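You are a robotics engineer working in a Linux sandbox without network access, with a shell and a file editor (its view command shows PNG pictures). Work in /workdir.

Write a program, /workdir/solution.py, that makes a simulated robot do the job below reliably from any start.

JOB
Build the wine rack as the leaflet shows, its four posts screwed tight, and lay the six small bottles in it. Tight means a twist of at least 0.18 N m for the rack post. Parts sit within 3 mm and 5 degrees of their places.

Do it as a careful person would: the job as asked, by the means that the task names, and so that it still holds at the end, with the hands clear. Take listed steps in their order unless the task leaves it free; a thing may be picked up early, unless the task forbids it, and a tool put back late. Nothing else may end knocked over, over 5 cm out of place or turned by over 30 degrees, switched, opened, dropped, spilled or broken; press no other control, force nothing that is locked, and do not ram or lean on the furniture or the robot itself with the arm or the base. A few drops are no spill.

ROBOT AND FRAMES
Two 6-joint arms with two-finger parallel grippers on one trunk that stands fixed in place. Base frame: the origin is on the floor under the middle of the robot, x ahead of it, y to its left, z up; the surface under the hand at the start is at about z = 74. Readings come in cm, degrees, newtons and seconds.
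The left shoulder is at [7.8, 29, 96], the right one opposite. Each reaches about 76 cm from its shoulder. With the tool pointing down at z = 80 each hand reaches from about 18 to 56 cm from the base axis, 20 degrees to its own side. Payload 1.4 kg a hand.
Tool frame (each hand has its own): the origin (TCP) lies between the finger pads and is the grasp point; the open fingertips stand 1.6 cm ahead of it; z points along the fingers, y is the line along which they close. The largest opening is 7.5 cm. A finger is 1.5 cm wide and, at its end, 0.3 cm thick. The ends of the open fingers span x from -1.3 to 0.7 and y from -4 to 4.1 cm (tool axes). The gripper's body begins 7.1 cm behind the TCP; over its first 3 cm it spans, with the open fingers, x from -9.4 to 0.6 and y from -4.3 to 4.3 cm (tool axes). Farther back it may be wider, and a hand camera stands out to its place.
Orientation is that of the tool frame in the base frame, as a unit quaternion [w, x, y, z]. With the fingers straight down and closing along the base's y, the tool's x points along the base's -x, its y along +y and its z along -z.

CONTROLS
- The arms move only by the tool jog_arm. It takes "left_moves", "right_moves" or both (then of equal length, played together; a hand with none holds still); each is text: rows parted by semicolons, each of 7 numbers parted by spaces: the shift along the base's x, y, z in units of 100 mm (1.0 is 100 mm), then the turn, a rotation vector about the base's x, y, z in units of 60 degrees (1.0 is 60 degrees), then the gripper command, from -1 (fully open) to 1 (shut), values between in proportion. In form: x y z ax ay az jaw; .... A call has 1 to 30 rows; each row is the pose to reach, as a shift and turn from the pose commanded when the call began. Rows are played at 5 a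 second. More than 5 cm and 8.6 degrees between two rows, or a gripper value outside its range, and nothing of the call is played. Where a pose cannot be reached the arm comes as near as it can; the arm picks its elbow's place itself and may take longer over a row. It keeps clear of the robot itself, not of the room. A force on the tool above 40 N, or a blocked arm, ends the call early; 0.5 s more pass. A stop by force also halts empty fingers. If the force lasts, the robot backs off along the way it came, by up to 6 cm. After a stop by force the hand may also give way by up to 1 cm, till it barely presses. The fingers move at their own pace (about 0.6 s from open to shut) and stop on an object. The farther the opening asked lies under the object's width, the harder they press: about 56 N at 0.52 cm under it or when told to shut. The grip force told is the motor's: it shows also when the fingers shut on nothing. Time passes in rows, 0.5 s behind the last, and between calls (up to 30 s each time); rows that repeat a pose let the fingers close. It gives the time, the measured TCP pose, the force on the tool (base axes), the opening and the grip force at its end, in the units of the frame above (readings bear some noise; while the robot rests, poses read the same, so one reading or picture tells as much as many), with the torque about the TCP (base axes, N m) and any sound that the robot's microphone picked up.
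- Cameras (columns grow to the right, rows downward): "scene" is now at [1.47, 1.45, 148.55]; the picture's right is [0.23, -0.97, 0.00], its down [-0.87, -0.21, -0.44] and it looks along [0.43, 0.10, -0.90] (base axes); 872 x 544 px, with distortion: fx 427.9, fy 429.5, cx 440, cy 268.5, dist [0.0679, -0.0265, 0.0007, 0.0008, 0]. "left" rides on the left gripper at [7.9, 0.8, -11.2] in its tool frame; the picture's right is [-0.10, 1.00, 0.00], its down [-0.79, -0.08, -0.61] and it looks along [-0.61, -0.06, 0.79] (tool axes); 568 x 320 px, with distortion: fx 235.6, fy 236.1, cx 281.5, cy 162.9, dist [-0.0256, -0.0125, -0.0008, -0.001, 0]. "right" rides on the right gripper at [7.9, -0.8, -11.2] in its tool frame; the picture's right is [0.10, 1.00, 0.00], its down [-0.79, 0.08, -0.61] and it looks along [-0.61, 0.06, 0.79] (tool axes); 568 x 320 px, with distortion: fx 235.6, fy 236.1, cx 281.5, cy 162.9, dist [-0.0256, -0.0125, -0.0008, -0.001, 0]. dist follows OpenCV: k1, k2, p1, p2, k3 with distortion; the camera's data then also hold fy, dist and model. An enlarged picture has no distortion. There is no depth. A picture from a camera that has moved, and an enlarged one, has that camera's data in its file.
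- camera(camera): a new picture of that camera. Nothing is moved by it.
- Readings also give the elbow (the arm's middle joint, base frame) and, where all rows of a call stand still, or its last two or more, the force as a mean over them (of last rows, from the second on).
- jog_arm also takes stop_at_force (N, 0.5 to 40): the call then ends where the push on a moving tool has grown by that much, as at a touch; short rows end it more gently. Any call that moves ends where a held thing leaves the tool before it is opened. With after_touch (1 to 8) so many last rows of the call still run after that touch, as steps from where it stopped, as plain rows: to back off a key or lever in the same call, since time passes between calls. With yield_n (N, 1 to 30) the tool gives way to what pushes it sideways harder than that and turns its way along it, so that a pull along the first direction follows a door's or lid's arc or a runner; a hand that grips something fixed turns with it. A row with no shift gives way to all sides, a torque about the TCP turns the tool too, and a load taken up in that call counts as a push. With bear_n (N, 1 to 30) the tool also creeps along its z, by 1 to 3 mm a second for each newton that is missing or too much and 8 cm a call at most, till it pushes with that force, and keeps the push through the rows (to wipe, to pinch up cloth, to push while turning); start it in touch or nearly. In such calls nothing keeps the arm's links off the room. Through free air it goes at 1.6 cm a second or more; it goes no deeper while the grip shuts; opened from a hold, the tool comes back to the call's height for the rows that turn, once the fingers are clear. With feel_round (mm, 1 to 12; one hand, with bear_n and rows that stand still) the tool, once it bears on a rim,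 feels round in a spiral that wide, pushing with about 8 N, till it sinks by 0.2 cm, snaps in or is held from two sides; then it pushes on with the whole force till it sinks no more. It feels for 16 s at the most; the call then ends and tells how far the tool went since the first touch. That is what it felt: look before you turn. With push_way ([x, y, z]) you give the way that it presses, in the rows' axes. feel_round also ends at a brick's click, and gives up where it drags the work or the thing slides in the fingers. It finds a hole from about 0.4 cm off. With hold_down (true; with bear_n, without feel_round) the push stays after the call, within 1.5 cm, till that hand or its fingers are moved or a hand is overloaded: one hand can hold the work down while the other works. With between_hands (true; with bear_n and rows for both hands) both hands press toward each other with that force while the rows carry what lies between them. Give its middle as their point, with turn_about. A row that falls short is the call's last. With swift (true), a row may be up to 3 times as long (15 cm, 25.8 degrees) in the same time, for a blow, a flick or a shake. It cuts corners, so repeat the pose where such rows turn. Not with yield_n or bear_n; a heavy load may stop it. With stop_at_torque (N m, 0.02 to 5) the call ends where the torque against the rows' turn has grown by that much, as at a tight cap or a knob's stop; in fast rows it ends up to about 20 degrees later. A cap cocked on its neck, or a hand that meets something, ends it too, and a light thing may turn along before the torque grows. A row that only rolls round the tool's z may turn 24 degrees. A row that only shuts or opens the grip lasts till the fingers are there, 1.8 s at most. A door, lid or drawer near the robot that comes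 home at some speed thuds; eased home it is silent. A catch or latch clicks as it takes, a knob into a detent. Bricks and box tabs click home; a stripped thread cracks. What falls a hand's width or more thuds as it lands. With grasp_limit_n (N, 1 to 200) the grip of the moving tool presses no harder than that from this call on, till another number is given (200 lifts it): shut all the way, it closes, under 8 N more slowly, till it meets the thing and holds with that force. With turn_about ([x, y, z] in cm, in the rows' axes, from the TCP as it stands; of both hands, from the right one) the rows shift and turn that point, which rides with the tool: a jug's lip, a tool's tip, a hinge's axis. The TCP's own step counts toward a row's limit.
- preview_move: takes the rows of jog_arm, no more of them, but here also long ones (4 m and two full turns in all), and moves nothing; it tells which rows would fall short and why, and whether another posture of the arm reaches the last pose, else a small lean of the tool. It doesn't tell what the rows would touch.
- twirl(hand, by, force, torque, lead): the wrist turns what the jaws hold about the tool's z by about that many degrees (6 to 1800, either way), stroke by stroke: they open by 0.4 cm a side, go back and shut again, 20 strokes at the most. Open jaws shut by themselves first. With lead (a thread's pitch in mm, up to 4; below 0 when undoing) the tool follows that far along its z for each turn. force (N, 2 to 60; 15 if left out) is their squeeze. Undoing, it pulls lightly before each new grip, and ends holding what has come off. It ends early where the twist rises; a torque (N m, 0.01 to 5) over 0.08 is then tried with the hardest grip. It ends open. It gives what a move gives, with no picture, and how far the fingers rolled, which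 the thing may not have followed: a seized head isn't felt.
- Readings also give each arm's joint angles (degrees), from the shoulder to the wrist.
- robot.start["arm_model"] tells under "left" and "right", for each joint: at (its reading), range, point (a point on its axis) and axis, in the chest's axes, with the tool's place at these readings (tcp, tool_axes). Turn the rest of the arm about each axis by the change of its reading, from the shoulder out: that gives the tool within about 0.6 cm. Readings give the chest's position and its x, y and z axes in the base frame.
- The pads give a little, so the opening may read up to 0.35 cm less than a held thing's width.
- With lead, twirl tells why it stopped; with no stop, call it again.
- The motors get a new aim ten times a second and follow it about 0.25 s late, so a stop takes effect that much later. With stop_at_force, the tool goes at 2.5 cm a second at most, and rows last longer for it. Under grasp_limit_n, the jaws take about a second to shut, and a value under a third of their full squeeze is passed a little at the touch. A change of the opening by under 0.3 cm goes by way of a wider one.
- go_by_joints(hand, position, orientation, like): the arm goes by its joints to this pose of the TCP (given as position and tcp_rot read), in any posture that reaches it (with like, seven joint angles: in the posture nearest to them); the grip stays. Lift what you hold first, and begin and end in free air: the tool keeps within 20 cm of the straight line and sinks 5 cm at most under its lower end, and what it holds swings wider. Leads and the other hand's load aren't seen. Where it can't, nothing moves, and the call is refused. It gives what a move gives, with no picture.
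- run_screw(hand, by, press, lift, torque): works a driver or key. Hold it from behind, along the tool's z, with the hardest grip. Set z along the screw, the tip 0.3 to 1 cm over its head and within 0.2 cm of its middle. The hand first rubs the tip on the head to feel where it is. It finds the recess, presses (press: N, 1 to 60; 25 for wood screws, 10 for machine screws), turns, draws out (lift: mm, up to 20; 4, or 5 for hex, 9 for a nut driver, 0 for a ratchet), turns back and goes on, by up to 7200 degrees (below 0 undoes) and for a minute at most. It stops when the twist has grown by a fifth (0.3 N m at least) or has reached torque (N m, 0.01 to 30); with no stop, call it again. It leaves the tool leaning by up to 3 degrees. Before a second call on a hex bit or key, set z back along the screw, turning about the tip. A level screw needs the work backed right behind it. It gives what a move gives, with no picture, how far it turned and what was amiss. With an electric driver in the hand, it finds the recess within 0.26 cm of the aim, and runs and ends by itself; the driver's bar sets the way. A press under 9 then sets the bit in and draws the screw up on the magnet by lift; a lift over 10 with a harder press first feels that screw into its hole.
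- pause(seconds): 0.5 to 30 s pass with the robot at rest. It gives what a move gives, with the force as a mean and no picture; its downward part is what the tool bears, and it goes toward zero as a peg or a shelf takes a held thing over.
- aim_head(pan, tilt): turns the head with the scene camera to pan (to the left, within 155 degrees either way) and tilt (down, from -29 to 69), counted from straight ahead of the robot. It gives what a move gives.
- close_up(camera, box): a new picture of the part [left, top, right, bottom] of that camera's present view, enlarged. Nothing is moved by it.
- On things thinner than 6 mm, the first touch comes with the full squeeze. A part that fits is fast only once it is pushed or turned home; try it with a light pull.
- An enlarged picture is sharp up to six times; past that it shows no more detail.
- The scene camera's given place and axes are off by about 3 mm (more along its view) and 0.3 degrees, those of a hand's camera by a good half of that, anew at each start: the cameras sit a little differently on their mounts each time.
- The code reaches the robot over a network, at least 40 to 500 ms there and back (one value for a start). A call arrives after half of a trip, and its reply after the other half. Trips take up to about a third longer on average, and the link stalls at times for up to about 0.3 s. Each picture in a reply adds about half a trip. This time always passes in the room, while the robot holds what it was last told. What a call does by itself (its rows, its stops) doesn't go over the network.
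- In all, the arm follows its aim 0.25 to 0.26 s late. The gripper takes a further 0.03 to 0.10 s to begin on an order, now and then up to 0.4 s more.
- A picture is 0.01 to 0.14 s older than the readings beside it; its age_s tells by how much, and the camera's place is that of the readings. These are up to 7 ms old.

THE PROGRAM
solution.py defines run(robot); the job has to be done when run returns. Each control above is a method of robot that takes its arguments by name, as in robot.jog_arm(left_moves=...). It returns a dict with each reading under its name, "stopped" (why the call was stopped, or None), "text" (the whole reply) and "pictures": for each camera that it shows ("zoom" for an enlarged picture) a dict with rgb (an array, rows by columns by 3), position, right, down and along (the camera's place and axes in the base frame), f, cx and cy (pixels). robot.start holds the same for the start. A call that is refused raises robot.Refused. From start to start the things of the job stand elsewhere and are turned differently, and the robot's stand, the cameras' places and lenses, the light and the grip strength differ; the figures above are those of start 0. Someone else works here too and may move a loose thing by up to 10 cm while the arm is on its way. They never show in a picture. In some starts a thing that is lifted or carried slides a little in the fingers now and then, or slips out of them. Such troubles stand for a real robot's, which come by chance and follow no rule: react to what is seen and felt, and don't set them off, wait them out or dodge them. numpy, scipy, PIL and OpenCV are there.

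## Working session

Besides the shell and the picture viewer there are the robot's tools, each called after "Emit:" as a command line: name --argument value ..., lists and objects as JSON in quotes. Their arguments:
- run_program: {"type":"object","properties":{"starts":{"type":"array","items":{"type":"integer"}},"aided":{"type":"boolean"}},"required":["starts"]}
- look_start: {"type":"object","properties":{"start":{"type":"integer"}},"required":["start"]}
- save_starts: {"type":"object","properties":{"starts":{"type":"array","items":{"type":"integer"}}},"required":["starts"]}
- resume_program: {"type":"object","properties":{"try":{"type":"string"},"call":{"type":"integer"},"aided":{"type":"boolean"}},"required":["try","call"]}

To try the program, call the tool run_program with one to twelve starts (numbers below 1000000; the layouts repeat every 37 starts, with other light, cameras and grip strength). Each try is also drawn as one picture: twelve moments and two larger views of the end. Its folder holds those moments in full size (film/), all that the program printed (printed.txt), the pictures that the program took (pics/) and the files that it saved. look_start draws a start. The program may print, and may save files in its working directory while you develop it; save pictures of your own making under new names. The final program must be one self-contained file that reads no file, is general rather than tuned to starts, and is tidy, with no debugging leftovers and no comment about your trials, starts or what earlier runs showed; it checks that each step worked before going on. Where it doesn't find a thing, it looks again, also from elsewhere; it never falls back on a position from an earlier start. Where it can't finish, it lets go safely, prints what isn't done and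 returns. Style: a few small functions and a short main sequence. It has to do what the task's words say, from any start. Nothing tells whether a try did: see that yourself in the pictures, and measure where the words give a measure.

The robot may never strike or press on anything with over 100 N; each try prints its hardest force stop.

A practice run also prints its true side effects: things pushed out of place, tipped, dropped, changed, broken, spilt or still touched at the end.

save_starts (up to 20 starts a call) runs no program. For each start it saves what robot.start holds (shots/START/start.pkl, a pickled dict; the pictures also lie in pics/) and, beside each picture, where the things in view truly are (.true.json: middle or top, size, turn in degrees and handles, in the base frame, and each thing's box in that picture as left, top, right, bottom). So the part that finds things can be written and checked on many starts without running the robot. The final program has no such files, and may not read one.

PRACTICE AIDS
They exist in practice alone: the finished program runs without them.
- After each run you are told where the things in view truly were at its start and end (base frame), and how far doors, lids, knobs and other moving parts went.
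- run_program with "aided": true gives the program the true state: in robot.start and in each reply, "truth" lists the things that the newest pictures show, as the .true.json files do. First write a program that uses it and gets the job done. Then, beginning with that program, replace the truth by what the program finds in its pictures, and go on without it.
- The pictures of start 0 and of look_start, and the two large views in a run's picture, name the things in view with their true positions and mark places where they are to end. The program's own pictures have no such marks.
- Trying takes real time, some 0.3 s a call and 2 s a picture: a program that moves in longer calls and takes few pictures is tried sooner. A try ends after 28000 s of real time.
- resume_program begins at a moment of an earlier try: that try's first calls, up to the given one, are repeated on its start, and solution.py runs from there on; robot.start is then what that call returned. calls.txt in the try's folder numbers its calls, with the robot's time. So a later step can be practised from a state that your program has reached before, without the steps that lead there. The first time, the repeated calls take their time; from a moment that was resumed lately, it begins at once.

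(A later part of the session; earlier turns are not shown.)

```bash
cd /workdir; ls; ls src dev; wc -l src/*.py; cat src/a_geometry.py src/b_shapes.py
```

```text
dev
pics
runs
shots
solution.py
src
start0
dev:
__pycache__
d
ev.py
kin.py
kin0.py
lab.py
lay0.png
lay1.png
lay2.png
layouts.py
log.txt
m0.png
m1.png
meas.py
show.py
sv.py
t.png
t1.png
t1.py
t2.png
t2.py
t3.png
t3.py
t4.py
t5.py
t6.py
vis.py
xl.py

src:
a_geometry.py
b_shapes.py
c_vision.py
d_find.py
e_arm.py
f_cell.py
  126 src/a_geometry.py
  195 src/b_shapes.py
  202 src/c_vision.py
  134 src/d_find.py
  229 src/e_arm.py
  202 src/f_cell.py
 1088 total
"""Builds the wine rack and lays the six bottles in it. Lengths are in cm, angles in degrees."""
import functools
import itertools

import cv2
import numpy as np
from scipy import ndimage
from scipy.spatial.transform import Rotation

inv, norm = np.linalg.inv, np.linalg.norm
RNG = np.random.default_rng(0)
TABLE = 74.0
UP = np.array([0.0, 0.0, 1.0])
TWIST_UNITS = np.array([1, 1, 1, *np.radians([1, 1, 1])])


class Trouble(Exception):
    """A step did not work as planned."""


# ---------------------------------------------------------------- poses (4 x 4, or stacks of them)

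def unit(v):
    return v / np.maximum(norm(v, axis=-1, keepdims=True), 1e-12)


def shift(x=0.0, y=0.0, z=0.0):
    p = np.stack(np.broadcast_arrays(x, y, z), -1)
    T = np.tile(np.eye(4), p.shape[:-1] + (1, 1))
    T[..., :3, 3] = p
    return T


def turn(axis, degrees):
    a = np.radians(degrees)
    i, j = {'x': (1, 2), 'y': (2, 0), 'z': (0, 1)}[axis]
    T = np.tile(np.eye(4), np.shape(a) + (1, 1))
    T[..., i, i] = T[..., j, j] = np.cos(a)
    T[..., j, i], T[..., i, j] = np.sin(a), -np.sin(a)
    return T


def apply(T, P):
    """Any array of points under one pose, or a list of points under each of many poses."""
    if T.ndim == 2:
        return (P.reshape(-1, 3) @ T[:3, :3].T + T[:3, 3]).reshape(P.shape)
    return np.swapaxes((T[..., :3, :].reshape(-1, 4) @ np.c_[P, np.ones(len(P))].T).reshape(*T.shape[:-2], 3, len(P)), -1, -2)


def twist(x, centre):
    """The motion that shifts centre by x[:3] and turns about it by the rotation vector x[3:] (radians)."""
    T = shift(*(centre + x[..., :3]).T)
    T[..., :3, :3] = Rotation.from_rotvec(x[..., 3:]).as_matrix()
    return T @ shift(*-centre)


def between(A, B):
    """The twist about A's origin that takes pose A to pose B."""
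    R = B[..., :3, :3] @ np.swapaxes(A[..., :3, :3], -1, -2)
    return np.concatenate([B[..., :3, 3] - A[..., :3, 3], Rotation.from_matrix(R).as_rotvec()], -1)


def apart(A, B):
    d = between(A, B)
    return norm(d[..., :3], axis=-1), np.degrees(norm(d[..., 3:], axis=-1))


def straight(A, B, step=1.0, angle=3.0):
    """Poses from A (left out) to B."""
    cm, deg = apart(A, B)
    n = int(max(cm / step, deg / angle)) + 1
    return twist(np.outer(np.arange(1, n + 1) / n, between(A, B)), A[:3, 3]) @ A


def heading(v):
    return np.degrees(np.arctan2(v[..., 1], v[..., 0]))


def spread(cm, deg):
    """Covariance of a twist from its standard deviations."""
    return np.diag((np.r_[np.broadcast_to(cm, 3), np.broadcast_to(deg, 3)] * TWIST_UNITS) ** 2)


# ---------------------------------------------------------------- the arms' kinematics

SIDE = {'left': 1, 'right': -1}
LOWEST = np.array([-148, -88, 2, -88, 2, -118.0])
HIGHEST = np.array([173, 118, 175, 88, 178, 118.0])
UPPER_ARM, FOREARM, WRIST, TOOL = 26.4, (24.5, 0, 6), 7.4, np.array([4.4, 0, 16.63])


def links(side, q):
    """Frames of shoulder, elbow, forearm's end, wrist and tool."""
    q = np.moveaxis(q, -1, 0)
    shoulder = shift(6, 30 * side, 96) @ turn('z', -side * q[0]) @ shift(2) @ turn('y', q[1])
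    elbow = shoulder @ shift(z=UPPER_ARM) @ turn('y', q[2] - 90)
    knuckle = elbow @ shift(*FOREARM) @ turn('y', q[3])
    wrist = knuckle @ shift(WRIST)
    tool = wrist @ turn('z', side * (q[4] - 90)) @ turn('x', -side * q[5]) @ turn('y', 90) @ shift(*TOOL)
    return shoulder, elbow, knuckle, wrist, tool


def forward(side, q):
    return links(side, q)[-1]


def inverse(side, T):
    """Joint angles for tool poses, and how many degrees they keep from the limits (below 0: out of reach)."""
    w = T[..., :3, 3] - T[..., :3, :3] @ TOOL - [6, 30 * side, 96]
    M = turn('z', -heading(w)) @ T @ turn('y', -90)
    pitch = np.arctan2(-M[..., 2, 0], M[..., 0, 0])
    r = np.hypot(w[..., 0], w[..., 1]) - WRIST * np.cos(pitch) - 2
    z = w[..., 2] + WRIST * np.sin(pitch)
    d, fore = np.hypot(r, z), norm(FOREARM)
    bend = np.arccos(np.clip((d * d - UPPER_ARM ** 2 - fore ** 2) / (2 * UPPER_ARM * fore), -1, 1))
    q2 = np.arctan2(r, z) - np.arctan2(fore * np.sin(bend), UPPER_ARM + fore * np.cos(bend))
    q3 = bend + np.arctan2(FOREARM[2], FOREARM[0])
    q = np.degrees(np.stack([-side * np.radians(heading(w)), q2, q3, pitch - q2 - q3 + np.pi / 2,
                             side * np.arcsin(np.clip(M[..., 1, 0], -1, 1)) + np.pi / 2,
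                             side * np.arctan2(M[..., 1, 2], M[..., 1, 1])], -1))
    return q, np.minimum(np.minimum(q - LOWEST, HIGHEST - q).min(-1), 8 * (UPPER_ARM + fore - d))


def jacobian(side, q):
    """Twist of the tool for one degree of each joint."""
    return between(forward(side, q), forward(side, q + 0.01 * np.eye(6))).T * 100


# ---------------------------------------------------------------- shapes: distance, edges and balls that fill them

def along(corners, step):
    """Points and their directions along a polyline."""
    points, ways = [], []
    corners = np.array(corners, float)
    for a, b in zip(corners[:-1], corners[1:]):
        n = max(1, round(norm(b - a) / step))
        points += [a + (b - a) * (k + 0.5) / n for k in range(n)]
        ways += [unit(b - a)] * n
    return np.array(points), np.array(ways)


def ring(centre, radius, n):
    a = (np.arange(n) + 0.5) * 2 * np.pi / n
    return np.c_[np.cos(a), np.sin(a), 0 * a] * radius + centre, np.c_[-np.sin(a), np.cos(a), 0 * a]


def joined(lines):
    return tuple(map(np.vstack, zip(*lines)))


class Section:
    """Signed distance from a plane outline."""
    CELL, PAD = 0.04, 9

    def __init__(self, outline):
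        outline = np.array(outline, float)
        self.low = outline.min(0) - self.PAD
        inside = np.zeros(((outline.max(0) + self.PAD - self.low) / self.CELL).astype(int)[::-1], np.uint8)
        cv2.fillPoly(inside, [np.round((outline - self.low) / self.CELL).astype(np.int32)], 1)
        self.table = (ndimage.distance_transform_edt(1 - inside) - ndimage.distance_transform_edt(inside) + 0.5).astype(np.float32) * self.CELL

    def __call__(self, a, b):
        i = np.clip(((b - self.low[1]) / self.CELL + 0.5).astype(int), 0, self.table.shape[0] - 1)
        j = np.clip(((a - self.low[0]) / self.CELL + 0.5).astype(int), 0, self.table.shape[1] - 1)
        return self.table[i, j]


class Bar:
    """A bar along x with a hole at each end; top is the outline of its upper side for x >= 0."""

    def __init__(self, top, width, hole):
        top = [(-x, z) for x, z in top[::-1] if x > 0] + list(top)
        outline = np.array([(top[0][0], 0)] + top + [(top[-1][0], 0)], float)
        self.half, self.section = width / 2, Section(outline)
        lines = [along([(x, y, z) for x, z in [*outline, outline[0]]], 0.5) for y in (-self.half, self.half)]
        for a, b, c in zip(np.roll(outline, 1, 0), outline, np.roll(outline, -1, 0)):
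            if unit(b - a) @ unit(c - b) < 0.8:
                lines.append(along([(b[0], -self.half, b[1]), (b[0], self.half, b[1])], 0.35))
        self.lines = joined(lines + [ring((x, 0, z), 0.465, 16) for x in (-hole, hole) for z in (top[0][1], 0)])

    def dist(self, P):
        a, b = self.section(P[..., 0], P[..., 2]), np.abs(P[..., 1]) - self.half
        return np.where((a > 0) & (b > 0), np.hypot(a, b), np.maximum(a, b))

    def edges(self, eye):
        return self.lines


class Lathe:
    """A turned shape about z; side and rims are (radius, height)."""

    def __init__(self, side, rims, step, at=(0, 0, 0)):
        self.at, self.section = np.array(at, float), Section([(-r, z) for r, z in side[::-1]] + side)
        points, ways = along(side, step)
        self.side = np.c_[points, ways][ways[:, 1] > 0.3]
        self.rims = joined([ring((0, 0, z), r, max(10, int(6.3 * r / step))) for r, z in rims])

    def dist(self, P):
        P = P - self.at
        return self.section(np.hypot(P[..., 0], P[..., 1]), P[..., 2])

    def edges(self, eye):
        eye = eye - self.at
        r, z, dr, dz = self.side.T
        c = (r + dr / dz * (eye[2] - z)) / (np.hypot(*eye[:2]) + 1e-9)
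        seen = np.abs(c) < 0.97
        r, z, dr, dz = np.tile(self.side[seen].T, 2)
        a = np.arctan2(eye[1], eye[0]) + np.r_[np.arccos(c[seen]), -np.arccos(c[seen])]
        outline = np.c_[r * np.cos(a), r * np.sin(a), z], np.c_[dr * np.cos(a), dr * np.sin(a), dz]
        P, D = joined([outline, self.rims])
        return P + self.at, D


class Slab:
    """A box with rounded edges that stands on z = 0."""

    def __init__(self, size, radius):
        self.half, self.radius, self.mid = np.array(size) / 2 - radius, radius, UP * size[2] / 2
        x, y, z = self.half
        self.lines = joined([along([(x, y, h), (-x, y, h), (-x, -y, h), (x, -y, h), (x, y, h)], 0.7) for h in (-z, z)])
        self.out = np.sign(self.lines[0]) * np.isclose(np.abs(self.lines[0]), self.half)

    def dist(self, P):
        d = np.abs(P - self.mid) - self.half
        return norm(np.maximum(d, 0), axis=-1) + np.minimum(d.max(-1), 0) - self.radius

    def edges(self, eye):
        P, D = self.lines[0] + self.mid, self.lines[1]
        n = unit(np.cross(D, eye - P))
        n *= np.sign((n * self.out).sum(1))[:, None]
        seen = (n * self.out >= 0).all(1)
        return (P + self.radius * n)[seen], D[seen]


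class Kind:
    """What all things of one sort share.

    balls: rows of x, y, z and radius that fill it. paint: for each colour, points that show it.
    rests: the poses in which it may be found on a level surface. count: how many there are."""

    def __init__(self, name, size, shapes, balls=(), paint=None, rests=(np.eye(4),), count=1):
        self.name, self.size, self.shapes, self.balls = name, np.array(size, float), shapes, np.array(balls, float)
        self.paint, self.rests, self.count = paint, rests, count
        self.round = isinstance(shapes[0], Lathe)
        self.middle = UP * size[2] / 2


def grid(*axes):
    return np.array(list(itertools.product(*map(np.atleast_1d, axes))), float)


def toppled(axis, width, height):
    return shift(z=width / 2) @ turn(axis, -90) @ shift(z=-height / 2)


def rail_kind(name, colour, height, notch):
    radius = np.hypot(notch, 4 - height)
    a = np.linspace(-1, 1, 9) * np.arcsin(notch / radius)
    arc = np.c_[radius * np.sin(a), 4 - radius * np.cos(a)]
    top = [*arc[4:], *(arc + [7.5, 0]), (11.5, height), (11.5, TAB), (15, TAB)]
    balls = np.r_[grid(np.linspace(-14.2, 14.2, 21), 0, 0.9, 1.1), grid(np.linspace(-10.6, 10.6, 15), 0, height - 1, 1.2)]
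    return Kind(name, (30, 2, height), [Bar(top, 2, 13.5)], balls, {colour: grid(np.linspace(-12, 12, 9), 0, 1)},
                (np.eye(4), toppled('x', 2, height)), 2)


SLAB, TAB, POST_BODY, STUD_TOP, BOTTLE_AXIS, BOTTLE_SHIFT = 1.5, 1.6, 7.0, 4.2, 3.9, 9.62
STUDS = grid((-13.5, 13.5), (-5.5, 5.5), 0)
BASE = Kind('base', (31, 15.6, STUD_TOP), [Slab((31, 15.6, SLAB), 0.2)] + [
    Lathe([(0.38, SLAB), (0.38, 2.7), (0.4, 2.7), (0.4, 3.9), (0.28, STUD_TOP)], [(0.28, STUD_TOP)], 0.3, at) for at in STUDS],
    grid(np.linspace(-14.5, 14.5, 17), np.linspace(-6.8, 6.8, 9), 0.75, 1), {'slate': grid((-12, -4, 4, 12), (-5, 0, 5), SLAB)})
BOTTLE_RAIL, NECK_RAIL = rail_kind('bottle rail', 'oak', 2.8, 2.31), rail_kind('neck rail', 'walnut', 3.7, 1.32)
TIE = Kind('cross tie', (14, 2.4, 1.2), [Bar([(7, 1.2)], 2.4, 5.5)], grid(np.linspace(-6.4, 6.4, 11), (-0.6, 0.6), 0.6, 0.7),
           {'walnut': grid((-4, -2, 0, 2, 4), 0, 0.7)}, (np.eye(4), toppled('x', 2.4, 1.2)), 2)
POST = Kind('post', (2.6, 2.6, 10.1), [Lathe([(1.285, 0), (1.285, POST_BODY), (0.39, POST_BODY), (0.39, 9.6), (0.2, 10.1)],
                                             [(1.285, 0), (1.285, POST_BODY), (0.2, 10.1)], 0.4)],
            np.r_[grid(0, 0, np.linspace(1.1, 6, 5), 1.35), grid(0, 0, (7.8, 8.7, 9.6), 0.5)],
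            {'steel': grid(0, 0, (9, 9.3, 9.6)), 'oak': grid(0, 0, (1, 2.5, 4, 5.5))}, (np.eye(4), toppled('y', 2.6, 10.1)), 4)
BOTTLE = Kind('bottle', (5, 5, 18.5), [Lathe([(2.5, 0), (2.5, 10.6), (2.3, 11.5), (1.7, 12.3), (1.22, 13), (1.22, 18.5)],
                                             [(2.5, 0.15), (1.22, 13), (1.22, 18.5)], 0.6)],
              [*grid(0, 0, np.linspace(2.4, 10, 6), 2.55), *grid(0, 0, np.linspace(13, 17.5, 4), 1.3),
               *np.c_[ring(UP * 0.9, 1.6, 8)[0], np.full(8, 0.9)]],
              {'glass': grid(0, 0, (1, 3, 5, 7, 9, 10.5)), 'red': grid(0, 0, (15, 16, 17, 18))}, (np.eye(4), toppled('y', 5, 18.5)), 6)
BOARD = Kind('board', (34, 26, 0.8), [Slab((34, 26, 0.8), 0.15)], paint={'birch': grid((-12, -4, 4, 12), (-10, -3, 3, 10), 0.8)}, count=2)
LEAFLET = Kind('leaflet', (45, 42, 0.4), [Slab((45, 42, 0.4), 0.05)], grid(np.linspace(-20, 20, 11), np.linspace(-18, 18, 11), 0, 2.8),
               {'paper': grid((-21, -17, -12), (-19, -12, 0, 19), 0.4), 'oak': grid(-23.8, (-19, -8, 8, 19), 0.4)},
               [turn('y', -a) @ shift(22.5) for a in (62, 69)])
LOOSE = (BOTTLE, NECK_RAIL, BOTTLE_RAIL, TIE, POST)


class Thing:
    def __init__(self, kind, T):
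        self.kind, self.T = kind, T

    @property
    def middle(self):
        return apply(self.T, self.kind.middle)

    @property
    def balls(self):
        return apply(self.T, self.kind.balls[:, :3]), self.kind.balls[:, 3]

    def dist(self, P, horizon=8.0):
        """Signed distance of points from the thing, at most horizon."""
        P = apply(inv(self.T), P)
        box = np.abs(P - self.kind.middle) - self.kind.size / 2
        near = np.maximum(np.maximum(box[..., 0], box[..., 1]), box[..., 2]) < horizon
        d = np.full(near.shape, horizon)
        if near.any():
            d[near] = np.minimum(np.min([shape.dist(P[near]) for shape in self.kind.shapes], 0), horizon)
        return d

    def edges(self, eye, others=()):
        """Points and directions of the edges that show from eye, in the thing's own frame."""
        P, D = joined([shape.edges(apply(inv(self.T), eye)) for shape in self.kind.shapes])
        W = apply(self.T, P)
        rays = W[:, None] + unit(eye - W)[:, None] * np.geomspace(0.25, 22, 26)[:, None]
        seen = self.dist(rays, 0.1).min(1) > -0.045
        for other in others:
            if other is not self and norm(other.middle - self.middle) < 14 + (norm(other.kind.size) + norm(self.kind.size)) / 2:
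                seen[seen] = other.dist(rays[seen], 0.1).min(1) > -0.02
        return P[seen], D[seen]
```

```bash
cd /workdir; cat src/c_vision.py src/d_find.py
```

```text
# ---------------------------------------------------------------- pictures, and fitting the things' edges to them

DIRECTIONS = 12
# Bounds of brightness, redness and yellowness (logarithms), counted from the table's wood.
COLOURS = {'slate': [((-0.8, -0.2, -0.6), (0.35, 0.0, -0.22))],
           'walnut': [((-1.5, 0.02, -0.4), (0.25, 0.26, 0.12))],
           'oak': [((-1.1, -0.08, -0.07), (0.7, 0.07, 0.45))],
           'birch': [((0.05, -0.12, -0.25), (0.9, 0.0, 0.12))],
           'red': [((-1.8, 0.22, -0.8), (0.4, 1.5, 0.1))],
           'steel': [((-1.2, -0.2, -0.6), (1.0, 0.0, -0.05))],
           'paper': [((0.0, -0.2, -0.5), (1.2, 0.0, -0.14))],
           'glass': [((-4, -1, -1), (-0.45, 0.02, 0.5)), ((-4, -1, -1), (1.2, 0.04, -0.12))]}


class Picture:
    """An undistorted picture. T is its camera's pose; hidden marks the pixels that show the robot."""

    def __init__(self, rgb, T, f, centre):
        self.rgb, self.T, self.f, self.centre = rgb, T, f, np.array(centre, float)
        self.size = np.array(rgb.shape[1::-1])
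        self.lab = cv2.GaussianBlur(cv2.cvtColor(rgb.astype(np.float32) / 255, cv2.COLOR_RGB2Lab), (0, 0), 0.8)
        self.hidden = np.pad(np.zeros(self.size[::-1] - 8, np.uint8), 4, constant_values=1)
        self.masks = {}

    @property
    def eye(self):
        return self.T[:3, 3]

    def pixels(self, P, T=np.eye(4)):
        C = apply(inv(self.T) @ T, P)
        return C[..., :2] / np.maximum(C[..., 2:], 0.05) * self.f + self.centre

    def places(self, u, z):
        """Where the rays of these pixels reach the height z."""
        rays = np.c_[(u - self.centre) / self.f, np.ones(len(u))] @ self.T[:3, :3].T
        return self.eye + rays * (z - self.eye[2]) / np.minimum(rays[:, 2:], -0.01)

    def cells(self, u):
        column, row = (np.clip(u[..., k] + 0.5, 0, self.size[k] - 1).astype(int) for k in (0, 1))
        return row * self.size[0] + column

    def shows(self, u):
        return self.hidden.take(self.cells(u)) == 0

    def hide_balls(self, centres, radii):
        depth = apply(inv(self.T), centres)[:, 2]
        ahead = depth > radii + 1
        for u, r in zip(self.pixels(centres[ahead]), self.f * radii[ahead] / depth[ahead]):
            cv2.circle(self.hidden, tuple(u.astype(int)), int(r) + 1, 1, -1)

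    def hide(self, P):
        hull = cv2.convexHull(np.clip(self.pixels(P), -9999, 9999).astype(np.int32))
        cv2.fillConvexPoly(self.hidden, hull, 1)
        cv2.polylines(self.hidden, [hull], True, 1, 6)

    def project(self, T, P, D):
        """Those edge points of a thing at T that show: places, pixels and the edges' normals in the picture."""
        P, D = apply(T, P), D @ T[:3, :3].T
        u = self.pixels(P)
        ok = self.shows(u)
        way = unit(self.pixels(P[ok] + 0.01 * D[ok]) - u[ok])
        return P[ok], u[ok], way[:, ::-1] * [-1, 1]

    def pull(self, P, n):
        """How many pixels each point moves along its normal for a cm in x, y and z."""
        C = apply(inv(self.T), P)
        return np.c_[n, -(n * C[:, :2]).sum(1) / C[:, 2]] * self.f / C[:, 2:] @ self.T[:3, :3].T

    def sample(self, u):
        u = u.astype(np.float32)
        return cv2.remap(self.lab, u[..., 0], u[..., 1], cv2.INTER_LINEAR, borderMode=cv2.BORDER_REPLICATE)

    def nearest_edge(self, u, n, reach):
        """Offset of the likeliest edge along each normal, and its weight (0: none)."""
        k = np.arange(-2 * int(2.5 * reach + 3), 2 * int(2.5 * reach + 3) + 1) / 2
        a, b, c = (self.sample(u[:, None] + n[:, None] * k[:, None] + aside * n[:, None, ::-1] * [1, -1]) for aside in (-1.2, 0, 1.2))
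        mean = (a + b + c) / 3
        slope = norm(mean[:, 4:] - mean[:, :-4], axis=2) / 2 - 0.2 * norm(c - a, axis=2)[:, 2:-2]
        k, before, peak, after = k[3:-3], slope[:, :-2], slope[:, 1:-1], slope[:, 2:]
        merit = np.where((peak > before) & (peak >= after) & (peak > 0.8), np.minimum(peak, 5) * np.exp(-0.5 * (k / reach) ** 2), 0)
        best = np.arange(len(u)), merit.argmax(1)
        found = merit[best] > 0
        bend = np.minimum(before[best] - 2 * peak[best] + after[best], -1e-6)
        return (k[best[1]] + 0.25 * (before[best] - after[best]) / bend) * found, np.minimum(peak[best] / 3, 1) * found

    def edge_map(self):
        """Which pixels lie on edges, and the angle of each pixel's gradient."""
        gx, gy = (cv2.Sobel(self.lab, cv2.CV_32F, *k, scale=1 / 8) for k in ((1, 0), (0, 1)))
        a, b = (gx * gx - gy * gy).sum(2), 2 * (gx * gy).sum(2)
        angle, strength = np.arctan2(b, a) / 2, 100 * np.hypot(a, b) ** 0.5
        edge = cv2.Canny((strength * np.cos(angle)).astype(np.int16), (strength * np.sin(angle)).astype(np.int16), 120, 220, L2gradient=True)
        return edge > 0, np.arctan2(cv2.blur(b, (3, 3)), cv2.blur(a, (3, 3))) / 2

    def distances(self):
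        """For each direction, every pixel's distance (in quarters) from the nearest edge whose normal points that way."""
        edge, way = self.edge_map[0], self.edge_map[1] * (DIRECTIONS / np.pi)
        maps = np.empty((DIRECTIONS, *edge.shape), np.uint8)
        for k in range(DIRECTIONS):
            blank = np.ones(edge.shape, np.uint8)
            blank[edge] = np.abs((way[edge] - k + DIRECTIONS / 2) % DIRECTIONS - DIRECTIONS / 2) > 1.1
            maps[k] = 4 * np.minimum(cv2.distanceTransform(blank, cv2.DIST_L2, 3), 63)
        return maps

    def tones(self):
        tones = np.log(cv2.blur(self.rgb, (3, 3)) + np.float32(6)) @ np.float32([[1 / 3, 1, 0], [1 / 3, -1.42, 1], [1 / 3, 0.42, -1]])
        some = tones[::5, ::5]
        return tones - np.median(some[(some[..., 2] > 0.2) & (np.abs(some[..., 1] - 0.07) < 0.1) & (some[..., 0] > 3.7)], 0)

    def match(self, u, n, width):
        """How well each row of pixels with normals n lies on the picture's edges, from 0 to 1."""
        cells, way = self.cells(u), np.round(heading(n) * (DIRECTIONS / 180)).astype(int) % DIRECTIONS
        worth = 1 / (1 + (np.arange(256) / (4 * width)) ** 2)
        return np.where(self.hidden.take(cells), 0.3, worth.take(self.distances.take(cells + way * self.hidden.size))).mean(-1)

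    def painted(self, colour, u):
        """For each row of pixels, the share that has this colour; a hidden pixel counts half."""
        if colour not in self.masks:
            self.masks[colour] = np.any([cv2.inRange(self.tones, *bounds) for bounds in COLOURS[colour]], 0)
        cells = self.cells(u)
        return np.where(self.hidden.take(cells), 0.5, self.masks[colour].take(cells)).mean(-1)


def mosaic(tiles, low=(15, -88), high=(92, 88), scale=10):
    """Pictures from one place, joined into one that looks straight down and covers this part of the table."""
    def lens(p):
        return np.array([[p.f, 0, p.centre[0]], [0, p.f, p.centre[1]], [0, 0, 1]]) @ p.T[:3, :3].T

    eye, size = tiles[0].eye, (np.subtract(high, low) * scale)[::-1].tolist()
    view = Picture(np.zeros((9, 9, 3), np.uint8), shift(*eye) @ turn('z', -90) @ turn('x', 180), scale * (eye[2] - TABLE), (high - eye[:2])[::-1] * scale)
    total, weights = np.zeros((*size[::-1], 3), np.float32), np.zeros(size[::-1], np.float32)
    for tile in tiles:
        H = lens(view) @ inv(lens(tile))
        weight = cv2.warpPerspective(cv2.distanceTransform(np.pad(np.ones(tile.size[::-1] - 4, np.uint8), 2), cv2.DIST_L2, 3), H, size)
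        total += cv2.warpPerspective(tile.rgb, H, size, flags=cv2.INTER_CUBIC) * weight[..., None]
        weights += weight
    view = Picture(np.uint8(total / np.maximum(weights, 1e-3)[..., None]), view.T, view.f, view.centre)
    view.hidden[weights < 3] = 1
    return view


def search(picture, things, others, centre, cov, tries=2400):
    """The motion of the things, within cov, that best lays their edges on the picture's."""
    P, _, n = joined([picture.project(t.T, *t.edges(picture.eye, others)) for t in things])
    if len(P) < 10:
        return np.eye(4)
    some = RNG.permutation(len(P))[:180]
    P, n, scale = P[some], n[some], np.linalg.cholesky(cov).T
    X = np.vstack([np.zeros(6), RNG.normal(size=(tries, 6))])
    for keep, width in ((40, 10), (40, 7), (20, 5), (20, 3.5), (10, 2.5), (10, 2)):
        match = picture.match(picture.pixels(P, twist(X @ scale, centre)), n, width)
        best = X[np.argsort(0.002 * (X ** 2).sum(1) - match)[:keep]]
        more = tries // 3
        X = np.vstack([best, best[RNG.integers(keep, size=more)] + RNG.normal(size=(more, 6)) * RNG.uniform(0.2, 1, (more, 1)) * width / 35])
    return twist(best[0] @ scale, centre)


def adjust(pictures, things, others, groups, reaches=(4, 3, 2, 1.5, 1.2, 1.2)):
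    """Moves groups (members, centre, cov) of cameras or things so that the things' edges meet the pictures'.

    Gives the groups' twists and their covariance."""
    prior = np.zeros((6 * len(groups),) * 2)
    for k, (_, _, cov) in enumerate(groups):
        prior[6 * k:6 * k + 6, 6 * k:6 * k + 6] = inv(cov)
    total, firmness = np.zeros(len(prior)), prior
    for count, reach in enumerate(reaches):
        if count % 3 == 0:
            edges = [(p, t, t.edges(p.eye, others)) for p in pictures for t in things]
        rows = []
        for p, t, lines in edges:
            P, u, n = p.project(t.T, *lines)
            if len(P):
                g = p.pull(P, n)
                rows.append(np.column_stack([*p.nearest_edge(u, n, reach)] + [
                    ((t in members) - (p in members)) * np.c_[g, np.cross(P - centre, g)] for members, centre, _ in groups]))
        if not rows:
            break
        rows = np.vstack(rows)
        offset, weight, J, x = rows[:, 0], rows[:, 1], rows[:, 2:], np.zeros(len(prior))
        for width in (0.8, 0.8, 0.4, 0.4, 0.4, 0.4):
            w = weight / (1 + ((offset - J @ x) / (reach * width)) ** 2) ** 2
            firmness = J.T @ (J * w[:, None]) + prior
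            x = np.linalg.solve(firmness, J.T @ (w * offset) - prior @ total)
        total += x
        for k, (members, centre, _) in enumerate(groups):
            for member in members:
                member.T = twist(x[6 * k:6 * k + 6], centre) @ member.T
    return total, inv(firmness)


def support(picture, thing, others):
    """The share of a thing's edge points that lie on edges of the picture, and how many of them show."""
    P, u, n = picture.project(thing.T, *thing.edges(picture.eye, others))
    if not len(P):
        return 0.0, 0
    offset, weight = picture.nearest_edge(u, n, 1.5)
    slack = np.maximum(1.2, 0.05 * norm(picture.pull(P, n), axis=1))
    return np.mean((weight > 0) & (np.abs(offset) < slack)), len(P)


# ---------------------------------------------------------------- finding things

def level(P, flats):
    """Height of the surface under each point: the table, a board or the base."""
    z = np.full(P.shape[:-1], TABLE)
    for flat in flats:
        over = (np.abs(apply(inv(flat.T), P)[..., :2]) < flat.kind.size[:2] / 2).all(-1)
        z[over] = TABLE + (SLAB if flat.kind is BASE else flat.kind.size[2])
    return z


def facing(kind, T, eye):
    """Round things are turned about their axis so that their x points toward the eye."""
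    return T @ turn('z', heading(((eye - T[..., :3, 3])[..., None, :] @ T[..., :3, :3])[..., 0, :])) if kind.round else T


def put_down(kind, rest, x, y, yaw, flats):
    """The pose that a thing takes there; one that lies across a board's edge is tilted."""
    T = shift(x, y, TABLE) @ turn('z', yaw)
    if kind not in LOOSE or kind.round and rest[2, 2] > 0.9:
        return shift(z=level(T[:3, 3], flats) - TABLE if kind in LOOSE else 0) @ T @ rest
    centres, radii = apply(rest, kind.balls[:, :3]), kind.balls[:, 3]
    lowest, weight = centres[:, 2] - radii, np.average(centres[:, 0], weights=radii ** 3)
    slopes = np.linspace(-0.15, 0.15, 31)
    lifts = (level(apply(T, centres), flats) - TABLE - lowest + lowest.min() - slopes[:, None] * centres[:, 0]).max(1)
    best = np.argmin(lifts + slopes * weight + 0.3 * np.abs(slopes))
    return T @ shift(z=lifts[best]) @ turn('y', -np.degrees(slopes[best])) @ rest


def paint_share(picture, kind, T):
    return np.prod([0.15 + 0.85 * picture.painted(colour, picture.pixels(P, T)) for colour, P in kind.paint.items()], 0)


def seeds(picture, P, D, n):
    """Rows of x, y and yaw that lay some level edge point (P, D) of a thing on some edge of the picture."""
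    edge, angle = picture.edge_map
    v, u = RNG.choice(np.argwhere(edge & (picture.hidden == 0)), n).T
    k = RNG.choice(np.flatnonzero(np.abs(D[:, 2]) < 0.2), n)
    here, there = (picture.places(np.c_[u - d * np.sin(angle[v, u]), v + d * np.cos(angle[v, u])], TABLE + 0.4 + P[k, 2:]) for d in (0, 1))
    yaw = heading(there - here) - heading(D[k]) + RNG.choice((0, 180), n)
    return np.c_[here[:, :2] - (turn('z', yaw)[:, :2, :3] @ P[k, :, None])[..., 0], yaw]


def guesses(picture, kind, rest, keep):
    """The likeliest x, y and yaw for a thing that rests in this way."""
    standing = kind.round and rest[2, 2] > 0.9
    P, D = Thing(kind, rest).edges(np.array([50.0, 0, 70]) if standing else np.array([-30.0 * (kind is LEAFLET), 0, 150]))
    scale, turning = picture.f / (picture.eye[2] - TABLE), 0 if standing else 115 / kind.size.max()

    def rate(X, count, width):
        T = facing(kind, shift(X[:, 0], X[:, 1], TABLE + 0.4) @ turn('z', X[:, 2]) @ rest, picture.eye)
        paint, some = paint_share(picture, kind, T), RNG.permutation(len(P))[:count]
        ok = paint > 0.35
        u = picture.pixels(P[some], T[ok])
        way = picture.pixels(P[some] + 0.1 * D[some], T[ok]) - u
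        paint[ok] = picture.match(u, way[..., ::-1] * [-1, 1], width * scale) * paint[ok] ** 0.5
        return paint * ok

    if standing:
        X = picture.places(RNG.uniform(0, picture.size, (40000, 2)), TABLE)
    else:
        X = seeds(picture, apply(rest, P), D @ rest[:3, :3].T, 50000)
    X = X[(X[:, 0] > 12) & (X[:, 0] < 82) & (np.abs(X[:, 1]) < 76)]
    for cells, count, width in ((200, 24, 0.6), (60, 50, 0.4), (30, 80, 0.25), (20, 110, 0.2), (keep, 150, 0.15)):
        scores = np.concatenate([rate(part, count, width) for part in np.array_split(X, 1 + len(X) // 3000)])
        X = X[np.argsort(-scores)[:20 * cells]]
        best = X[np.sort(np.unique(np.floor(X[:, :2] / 3) @ [1, 100], return_index=True)[1])[:cells]]
        X = np.repeat(best, 30, 0)
        X += RNG.normal(size=X.shape) * [width, width, width * turning] * (np.arange(len(X))[:, None] % 30) / 18
    return best


def sliding(cm, deg):
    """Covariance for a thing that may have slid on its surface."""
    return spread([cm, cm, 0.02], [0.15, 0.15, deg])


def refine(picture, thing, others, cov, reaches=(4, 3, 2, 1.5, 1.2)):
    """Fits one thing to a picture. Gives the share of its edges that are found, and the share that show."""
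    adjust([picture], [thing], others, [([thing], thing.middle, cov)], reaches)
    found, count = support(picture, thing, others)
    return found, count / max(1, len(thing.edges(picture.eye)[0]))


def overlaps(thing, others):
    if thing.kind is BOARD:
        return any(t.kind is BOARD and norm(t.middle - thing.middle) < 25 for t in others)
    centres, radii = thing.balls
    return any((t.dist(centres, 3) < 0.5 * radii - 0.3).mean() > 0.08 for t in others if t.kind is not BOARD)


def find(picture, known, kinds):
    """Adds to known the things of these kinds that it lacks and that show in the picture."""
    def lower(thing):
        level_pose = thing.T @ inv(rests[thing])
        (x, y), yaw, u = level_pose[:2, 3], heading(level_pose[:3, 0]), picture.pixels(thing.middle[None])
        for _ in range(3 * (thing.kind is not LEAFLET)):
            thing.T = put_down(thing.kind, rests[thing], x, y, yaw, [t for t in known if t.kind in (BOARD, BASE) and t is not thing])
            x, y = picture.places(u, thing.middle[2])[0, :2] - thing.middle[:2] + [x, y]

    def merit(thing):
        if overlaps(thing, known):
            return 0
        found, shown = refine(picture, thing, known, spread(0.4, 2 if thing.kind is LEAFLET else [0.3, 0.3, 2]))
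        return (0.3 + (found - 0.3) * min(1, 1.3 * shown)) * paint_share(picture, thing.kind, thing.T) ** 0.5

    def cover(thing):
        if thing.kind is LEAFLET:
            picture.hide(apply(thing.T, grid((-22.5, 22.5), (-21, 21), 0)))
        elif thing.kind in LOOSE:
            picture.hide_balls(*thing.balls)

    hidden = picture.hidden.copy()
    for thing in known:
        cover(thing)
    for kind in [kind for kind in kinds for _ in range(2)]:
        lacking = kind.count - sum(t.kind is kind for t in known)
        rests = {Thing(kind, shift(x, y, TABLE + 0.4) @ turn('z', yaw) @ rest): rest
                 for rest in kind.rests * bool(lacking) for x, y, yaw in guesses(picture, kind, rest, 2 * lacking + 2)}
        for thing in rests:
            lower(thing)
        merits = {thing: merit(thing) for thing in rests}
        while lacking and merits and max(merits.values()) > (0.5 if kind in LOOSE else 0.4):
            best = max(merits, key=merits.get)
            before, merits[best] = merits[best], merit(best)
            if merits[best] >= before - 0.03:
                best.merit = merits.pop(best)
                lower(best)
                known.append(best)
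                cover(best)
                lacking -= 1
    picture.hidden = hidden
```

```bash
cd /workdir; cat src/e_arm.py
```

```text
# ---------------------------------------------------------------- the robot

PARK = np.array([-125, 8, 78, 80, 90, 0.0])
LAG = np.array([0.45, 1.2, 1.0, 1.0, 0.9, 0.9])
POSTURE, WIDE = 0.35, 7.5
HEAD_VIEW, HAND_VIEW = np.array([872, 544]), (568, 320)


class Link:
    """Calls the robot's controls and keeps the newest readings."""

    def __init__(self, robot):
        self.robot, self.now = robot, robot.start

    def __call__(self, control, **arguments):
        try:
            reply = getattr(self.robot, control)(**arguments)
        except self.robot.Refused as why:
            raise Trouble(f'{control} was refused: {why}') from None
        self.now = {**self.now, **reply}
        return reply

    def picture(self, camera, box):
        shot = next(iter(self('close_up', camera=camera, box=[int(v) for v in box])['pictures'].values()))
        T = shift(*shot['position'])
        T[:3, :3] = Rotation.from_matrix(np.c_[shot['right'], shot['down'], shot['along']]).as_matrix()
        return Picture(shot['rgb'], T, shot['f'], (shot['cx'], shot['cy']))


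def finger_section(z):
    """A finger's least x and its thickness at z (tool axes)."""
    return np.interp(z, [-6.5, -2.5, 1.6], [-9.4, -3.6, -0.8]), np.interp(z, [-6.5, -2.5, 1.6], [2.4, 1.1, 0.3])


@functools.cache
def hand_balls(side, width):
    """Balls that fill the hand (tool frame); those far from the pads include some slack."""
    balls = []
    for z in (1.45, 0.7, -0.2, -1.2, -2.4, -3.7, -5.0, -6.3):
        back, thick = finger_section(z)
        r = thick / 2
        for x in np.linspace(0.7 - r, back + r, int((0.7 - back) / max(0.8, 2 * r)) + 2):
            balls += [(x, way * (width / 2 + r), z, 1.2 * r) for way in (-1, 1)]
    balls += [(x, y, -8.7, 2.0) for x in (-0.7, -3.2, -5.6, -8.1) for y in (-3, -1, 1, 3)]
    balls += [(-4.4, 0, z, 3.8) for z in (-12, -15, -18)] + [(x, 0.5 * side, -13, 1.7) for x in (1, 3.5, 6)]
    return np.array(balls + [(8.8, 0.8 * side, -12.3, 2.4)])


LINK_BALLS = {0: np.array([(0, 0, z, 6) for z in (20, 26)], float),
              1: np.array([(x, 0, 1 + x / 5, 5.5) for x in (5, 10, 15, 20)]),
              2: np.array([(0, 0, 0, 5), (3.7, 0, 1, 4.5)]),
              3: np.array([(0, 0, 0, 4), (0, 0, 4, 4.5), (0, 0, 7, 3.5)])}


class Arm:
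    """One arm. Its joints truly stand at reading + offset, and their friction makes them stop short of their aim."""

    def __init__(self, link, name):
        self.link, self.name, self.side = link, name, SIDE[name]
        self.aim, self.jaw, self.way = self.reading, WIDE, np.ones(6)
        self.lag, self.sag = LAG.copy(), np.zeros(6)
        self.errors, self.doubt = np.zeros(15), np.diag([2.5 ** 2] * 6 + [POSTURE ** 2] * 6 + [0.4 ** 2] * 3)
        self.held, self.grip = None, None

    @property
    def reading(self):
        return np.delete(self.link.now[f'{self.name}_joint angles'], 2)

    @property
    def offset(self):
        return self.errors[:6] + self.errors[6:12]

    @property
    def q(self):
        return self.reading + self.offset

    @property
    def T(self):
        return shift(*self.errors[12:]) @ forward(self.side, self.q)

    @property
    def width(self):
        return self.link.now[f'{self.name}_width']

    @property
    def parked(self):
        return np.abs(self.q - PARK).max() < 8

    def reach(self, T):
        """Joint angles for tool poses, and their margin from the limits."""
        return inverse(self.side, shift(*-self.errors[12:]) @ T)

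    def joints(self, T):
        q, margin = self.reach(T)
        if np.min(margin) < 0:
            raise Trouble(f'out of the {self.name} arm\'s reach')
        return q

    def balls(self, q, width=None, loaded=False):
        """Centres (one set for each row of q) and radii of the balls that fill arm, hand and load."""
        frames = links(self.side, q)
        hand = hand_balls(self.side, round(max(self.width, self.jaw) if width is None else width, 1))
        parts = [(frames[k], balls) for k, balls in LINK_BALLS.items()] + [(frames[-1], hand)]
        if loaded and self.held:
            parts.append((frames[-1] @ self.grip, self.held.kind.balls))
        return np.concatenate([apply(T, b[:, :3]) for T, b in parts], -2) + self.errors[12:], np.concatenate([b[:, 3] for _, b in parts])

    # -------- moving

    def rows(self, aims):
        moves = between(forward(self.side, self.aim), forward(self.side, np.array(aims))) / TWIST_UNITS / [10, 10, 10, 60, 60, 60]
        return ';'.join(' '.join(f'{v:.5f}' for v in (*row, 1 - 2 * self.jaw / WIDE)) for row in moves)

    def paced(self, aims, pace):
        """The aims with more between them, so that no row goes farther than pace cm."""
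        out = [self.aim]
        for aim in np.clip(aims, LOWEST, HIGHEST):
            way = forward(self.side, np.linspace(out[-1], aim, 9))
            cm, deg = apart(way[:-1], way[1:])
            out += list(np.linspace(out[-1], aim, 2 + int(8 * max(cm.max() / pace, deg.max() / min(8.2, 3 * pace))))[1:])
        return out[1:]

    def play(self, aims, pace=3.0, **options):
        """Sends the motors through these aims. Gives why the arm stopped early, or None."""
        aims = self.paced(aims, pace)
        while aims:
            turns = apart(forward(self.side, self.aim), forward(self.side, np.array(aims[:30])))[1]
            count = int(np.cumprod(turns < 168).sum())
            stopped = self.link('jog_arm', **{f'{self.name}_moves': self.rows(aims[:count])}, **options)['stopped']
            self.aim, aims = self.reading if stopped else aims[count - 1], aims[count:]
            self.carry()
            if stopped:
                return stopped

    def push(self, aims, pace=3.0, **options):
        stopped = self.play(aims, pace, **options)
        if stopped:
            raise Trouble(f'the {self.name} arm was stopped: {stopped}')

    def carry(self):
        if self.held:
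            self.held.T = self.T @ self.grip

    def leads(self, path):
        """Aims that take the joints along the path in spite of their friction."""
        aims, last, lead = [], self.q, self.aim - self.reading
        for q in path:
            moving = np.abs(q - last) > 0.1
            self.way = np.where(moving, np.sign(q - last), self.way)
            lead, last = np.where(moving, self.sag + self.lag * self.way, lead), np.where(moving, q, last)
            aims.append(q - self.offset + lead)
        return aims

    def follow(self, path, pace=3.0, free=True):
        """Takes the joints along a path. Where that ends in free air, what they lack tells of their friction and load."""
        moving = np.abs(np.array(path) - self.q).max(0) > 0.1
        aims = self.leads(path)
        self.push(aims + aims[-1:], pace)
        if free:
            error = np.clip(path[-1] - self.q, -1, 1) * moving
            self.sag = np.clip(self.sag + 0.5 * error, -3, 3)
            self.lag = np.clip(self.lag + 0.25 * error * self.way + 0.05 * (LAG - self.lag), 0.4 * LAG, 1.8 * LAG)

    def glide(self, T, pace=1.0, free=True):
        """Takes the tool along a straight line."""
        self.follow(self.joints(straight(self.T, T, pace, 2.5 * pace)), 1.5 * pace + 2, free)

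    def settle(self, T, within=0.15, point=np.zeros(3), tries=4):
        """Corrects the tool's pose till this point of it is near enough to its place."""
        for _ in range(tries):
            cm, deg = apart(self.T @ shift(*point), T @ shift(*point))
            if cm < within and deg < 5 * within:
                return
            self.glide(T)

    def wiggle(self, T, size, rows=24):
        """Aims at T while each joint swings across its friction by some degrees more."""
        aim = self.joints(T) - self.offset + self.sag
        swing = np.sin(2 * np.pi * np.arange(1, rows + 1)[:, None] / [4.3, 5.2, 6.1, 4.7, 3.9, 7.3] + RNG.uniform(0, 6.3, 6))
        self.push([*(aim + swing * (self.lag + size * np.array([1, 1, 1, 1.7, 1.7, 3]))), aim], 4.5)

    def relax(self):
        """Stops pressing."""
        self.push([self.reading + self.sag])

    def set_jaw(self, width, **options):
        self.jaw = float(np.clip(width, 0, WIDE))
        self.push([self.aim] * 3, **options)

    def resync(self):
        """Makes the motors' aim known again."""
        now = self.link.now
        self.link('go_by_joints', hand=self.name, position=now[f'{self.name}_position'], orientation=now[f'{self.name}_tcp_rot'],
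                  like=now[f'{self.name}_joint angles'])
        self.aim, self.sag = np.delete(now[f'{self.name}_joint angles'], 2), np.zeros(6)

    # -------- the joints' errors: a lasting part, one that changes with the posture, and a shift of the whole arm

    def forget_posture(self, degrees):
        keep = np.r_[np.ones(6), np.full(6, np.exp(-degrees / 40)), np.ones(3)]
        self.errors *= keep
        self.doubt = self.doubt * np.outer(keep, keep) + np.diag(1 - keep ** 2) * POSTURE ** 2

    def pose_doubt(self):
        H = np.c_[np.tile(jacobian(self.side, self.q), 2), np.eye(6, 3)]
        return H, H @ self.doubt @ H.T + spread(0.03, 0.05)

    def learn(self, T, cov):
        """Takes in that the tool was seen at T."""
        for _ in range(2):
            H, before = self.pose_doubt()
            gain = self.doubt @ H.T @ inv(before)
            self.errors += gain @ between(self.T, T)
        after = inv(inv(before) + inv(cov + spread(0.1, 0.2)))
        self.doubt -= gain @ (before - after) @ gain.T
        self.carry()

    def picture(self):
        """What the hand's camera sees, with the fingers masked."""
        picture = self.link.picture(self.name, (0, 0, *HAND_VIEW))
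        picture.T = self.T @ inv(forward(self.side, self.reading)) @ picture.T
        for way in (-1, 1):
            for ends in ((1.7, -2.5), (-2.5, -7.1)):
                picture.hide(apply(self.T, np.array([
                    (x, way * (self.width / 2 + y), z) for z in ends for back, thick in [finger_section(z)] for x in (0.7, back) for y in (0, thick)])))
        picture.hide(apply(self.T, grid((0.8, -9.4), (-4.4, 4.4), (-6.9, -10.1))))
        return picture
```

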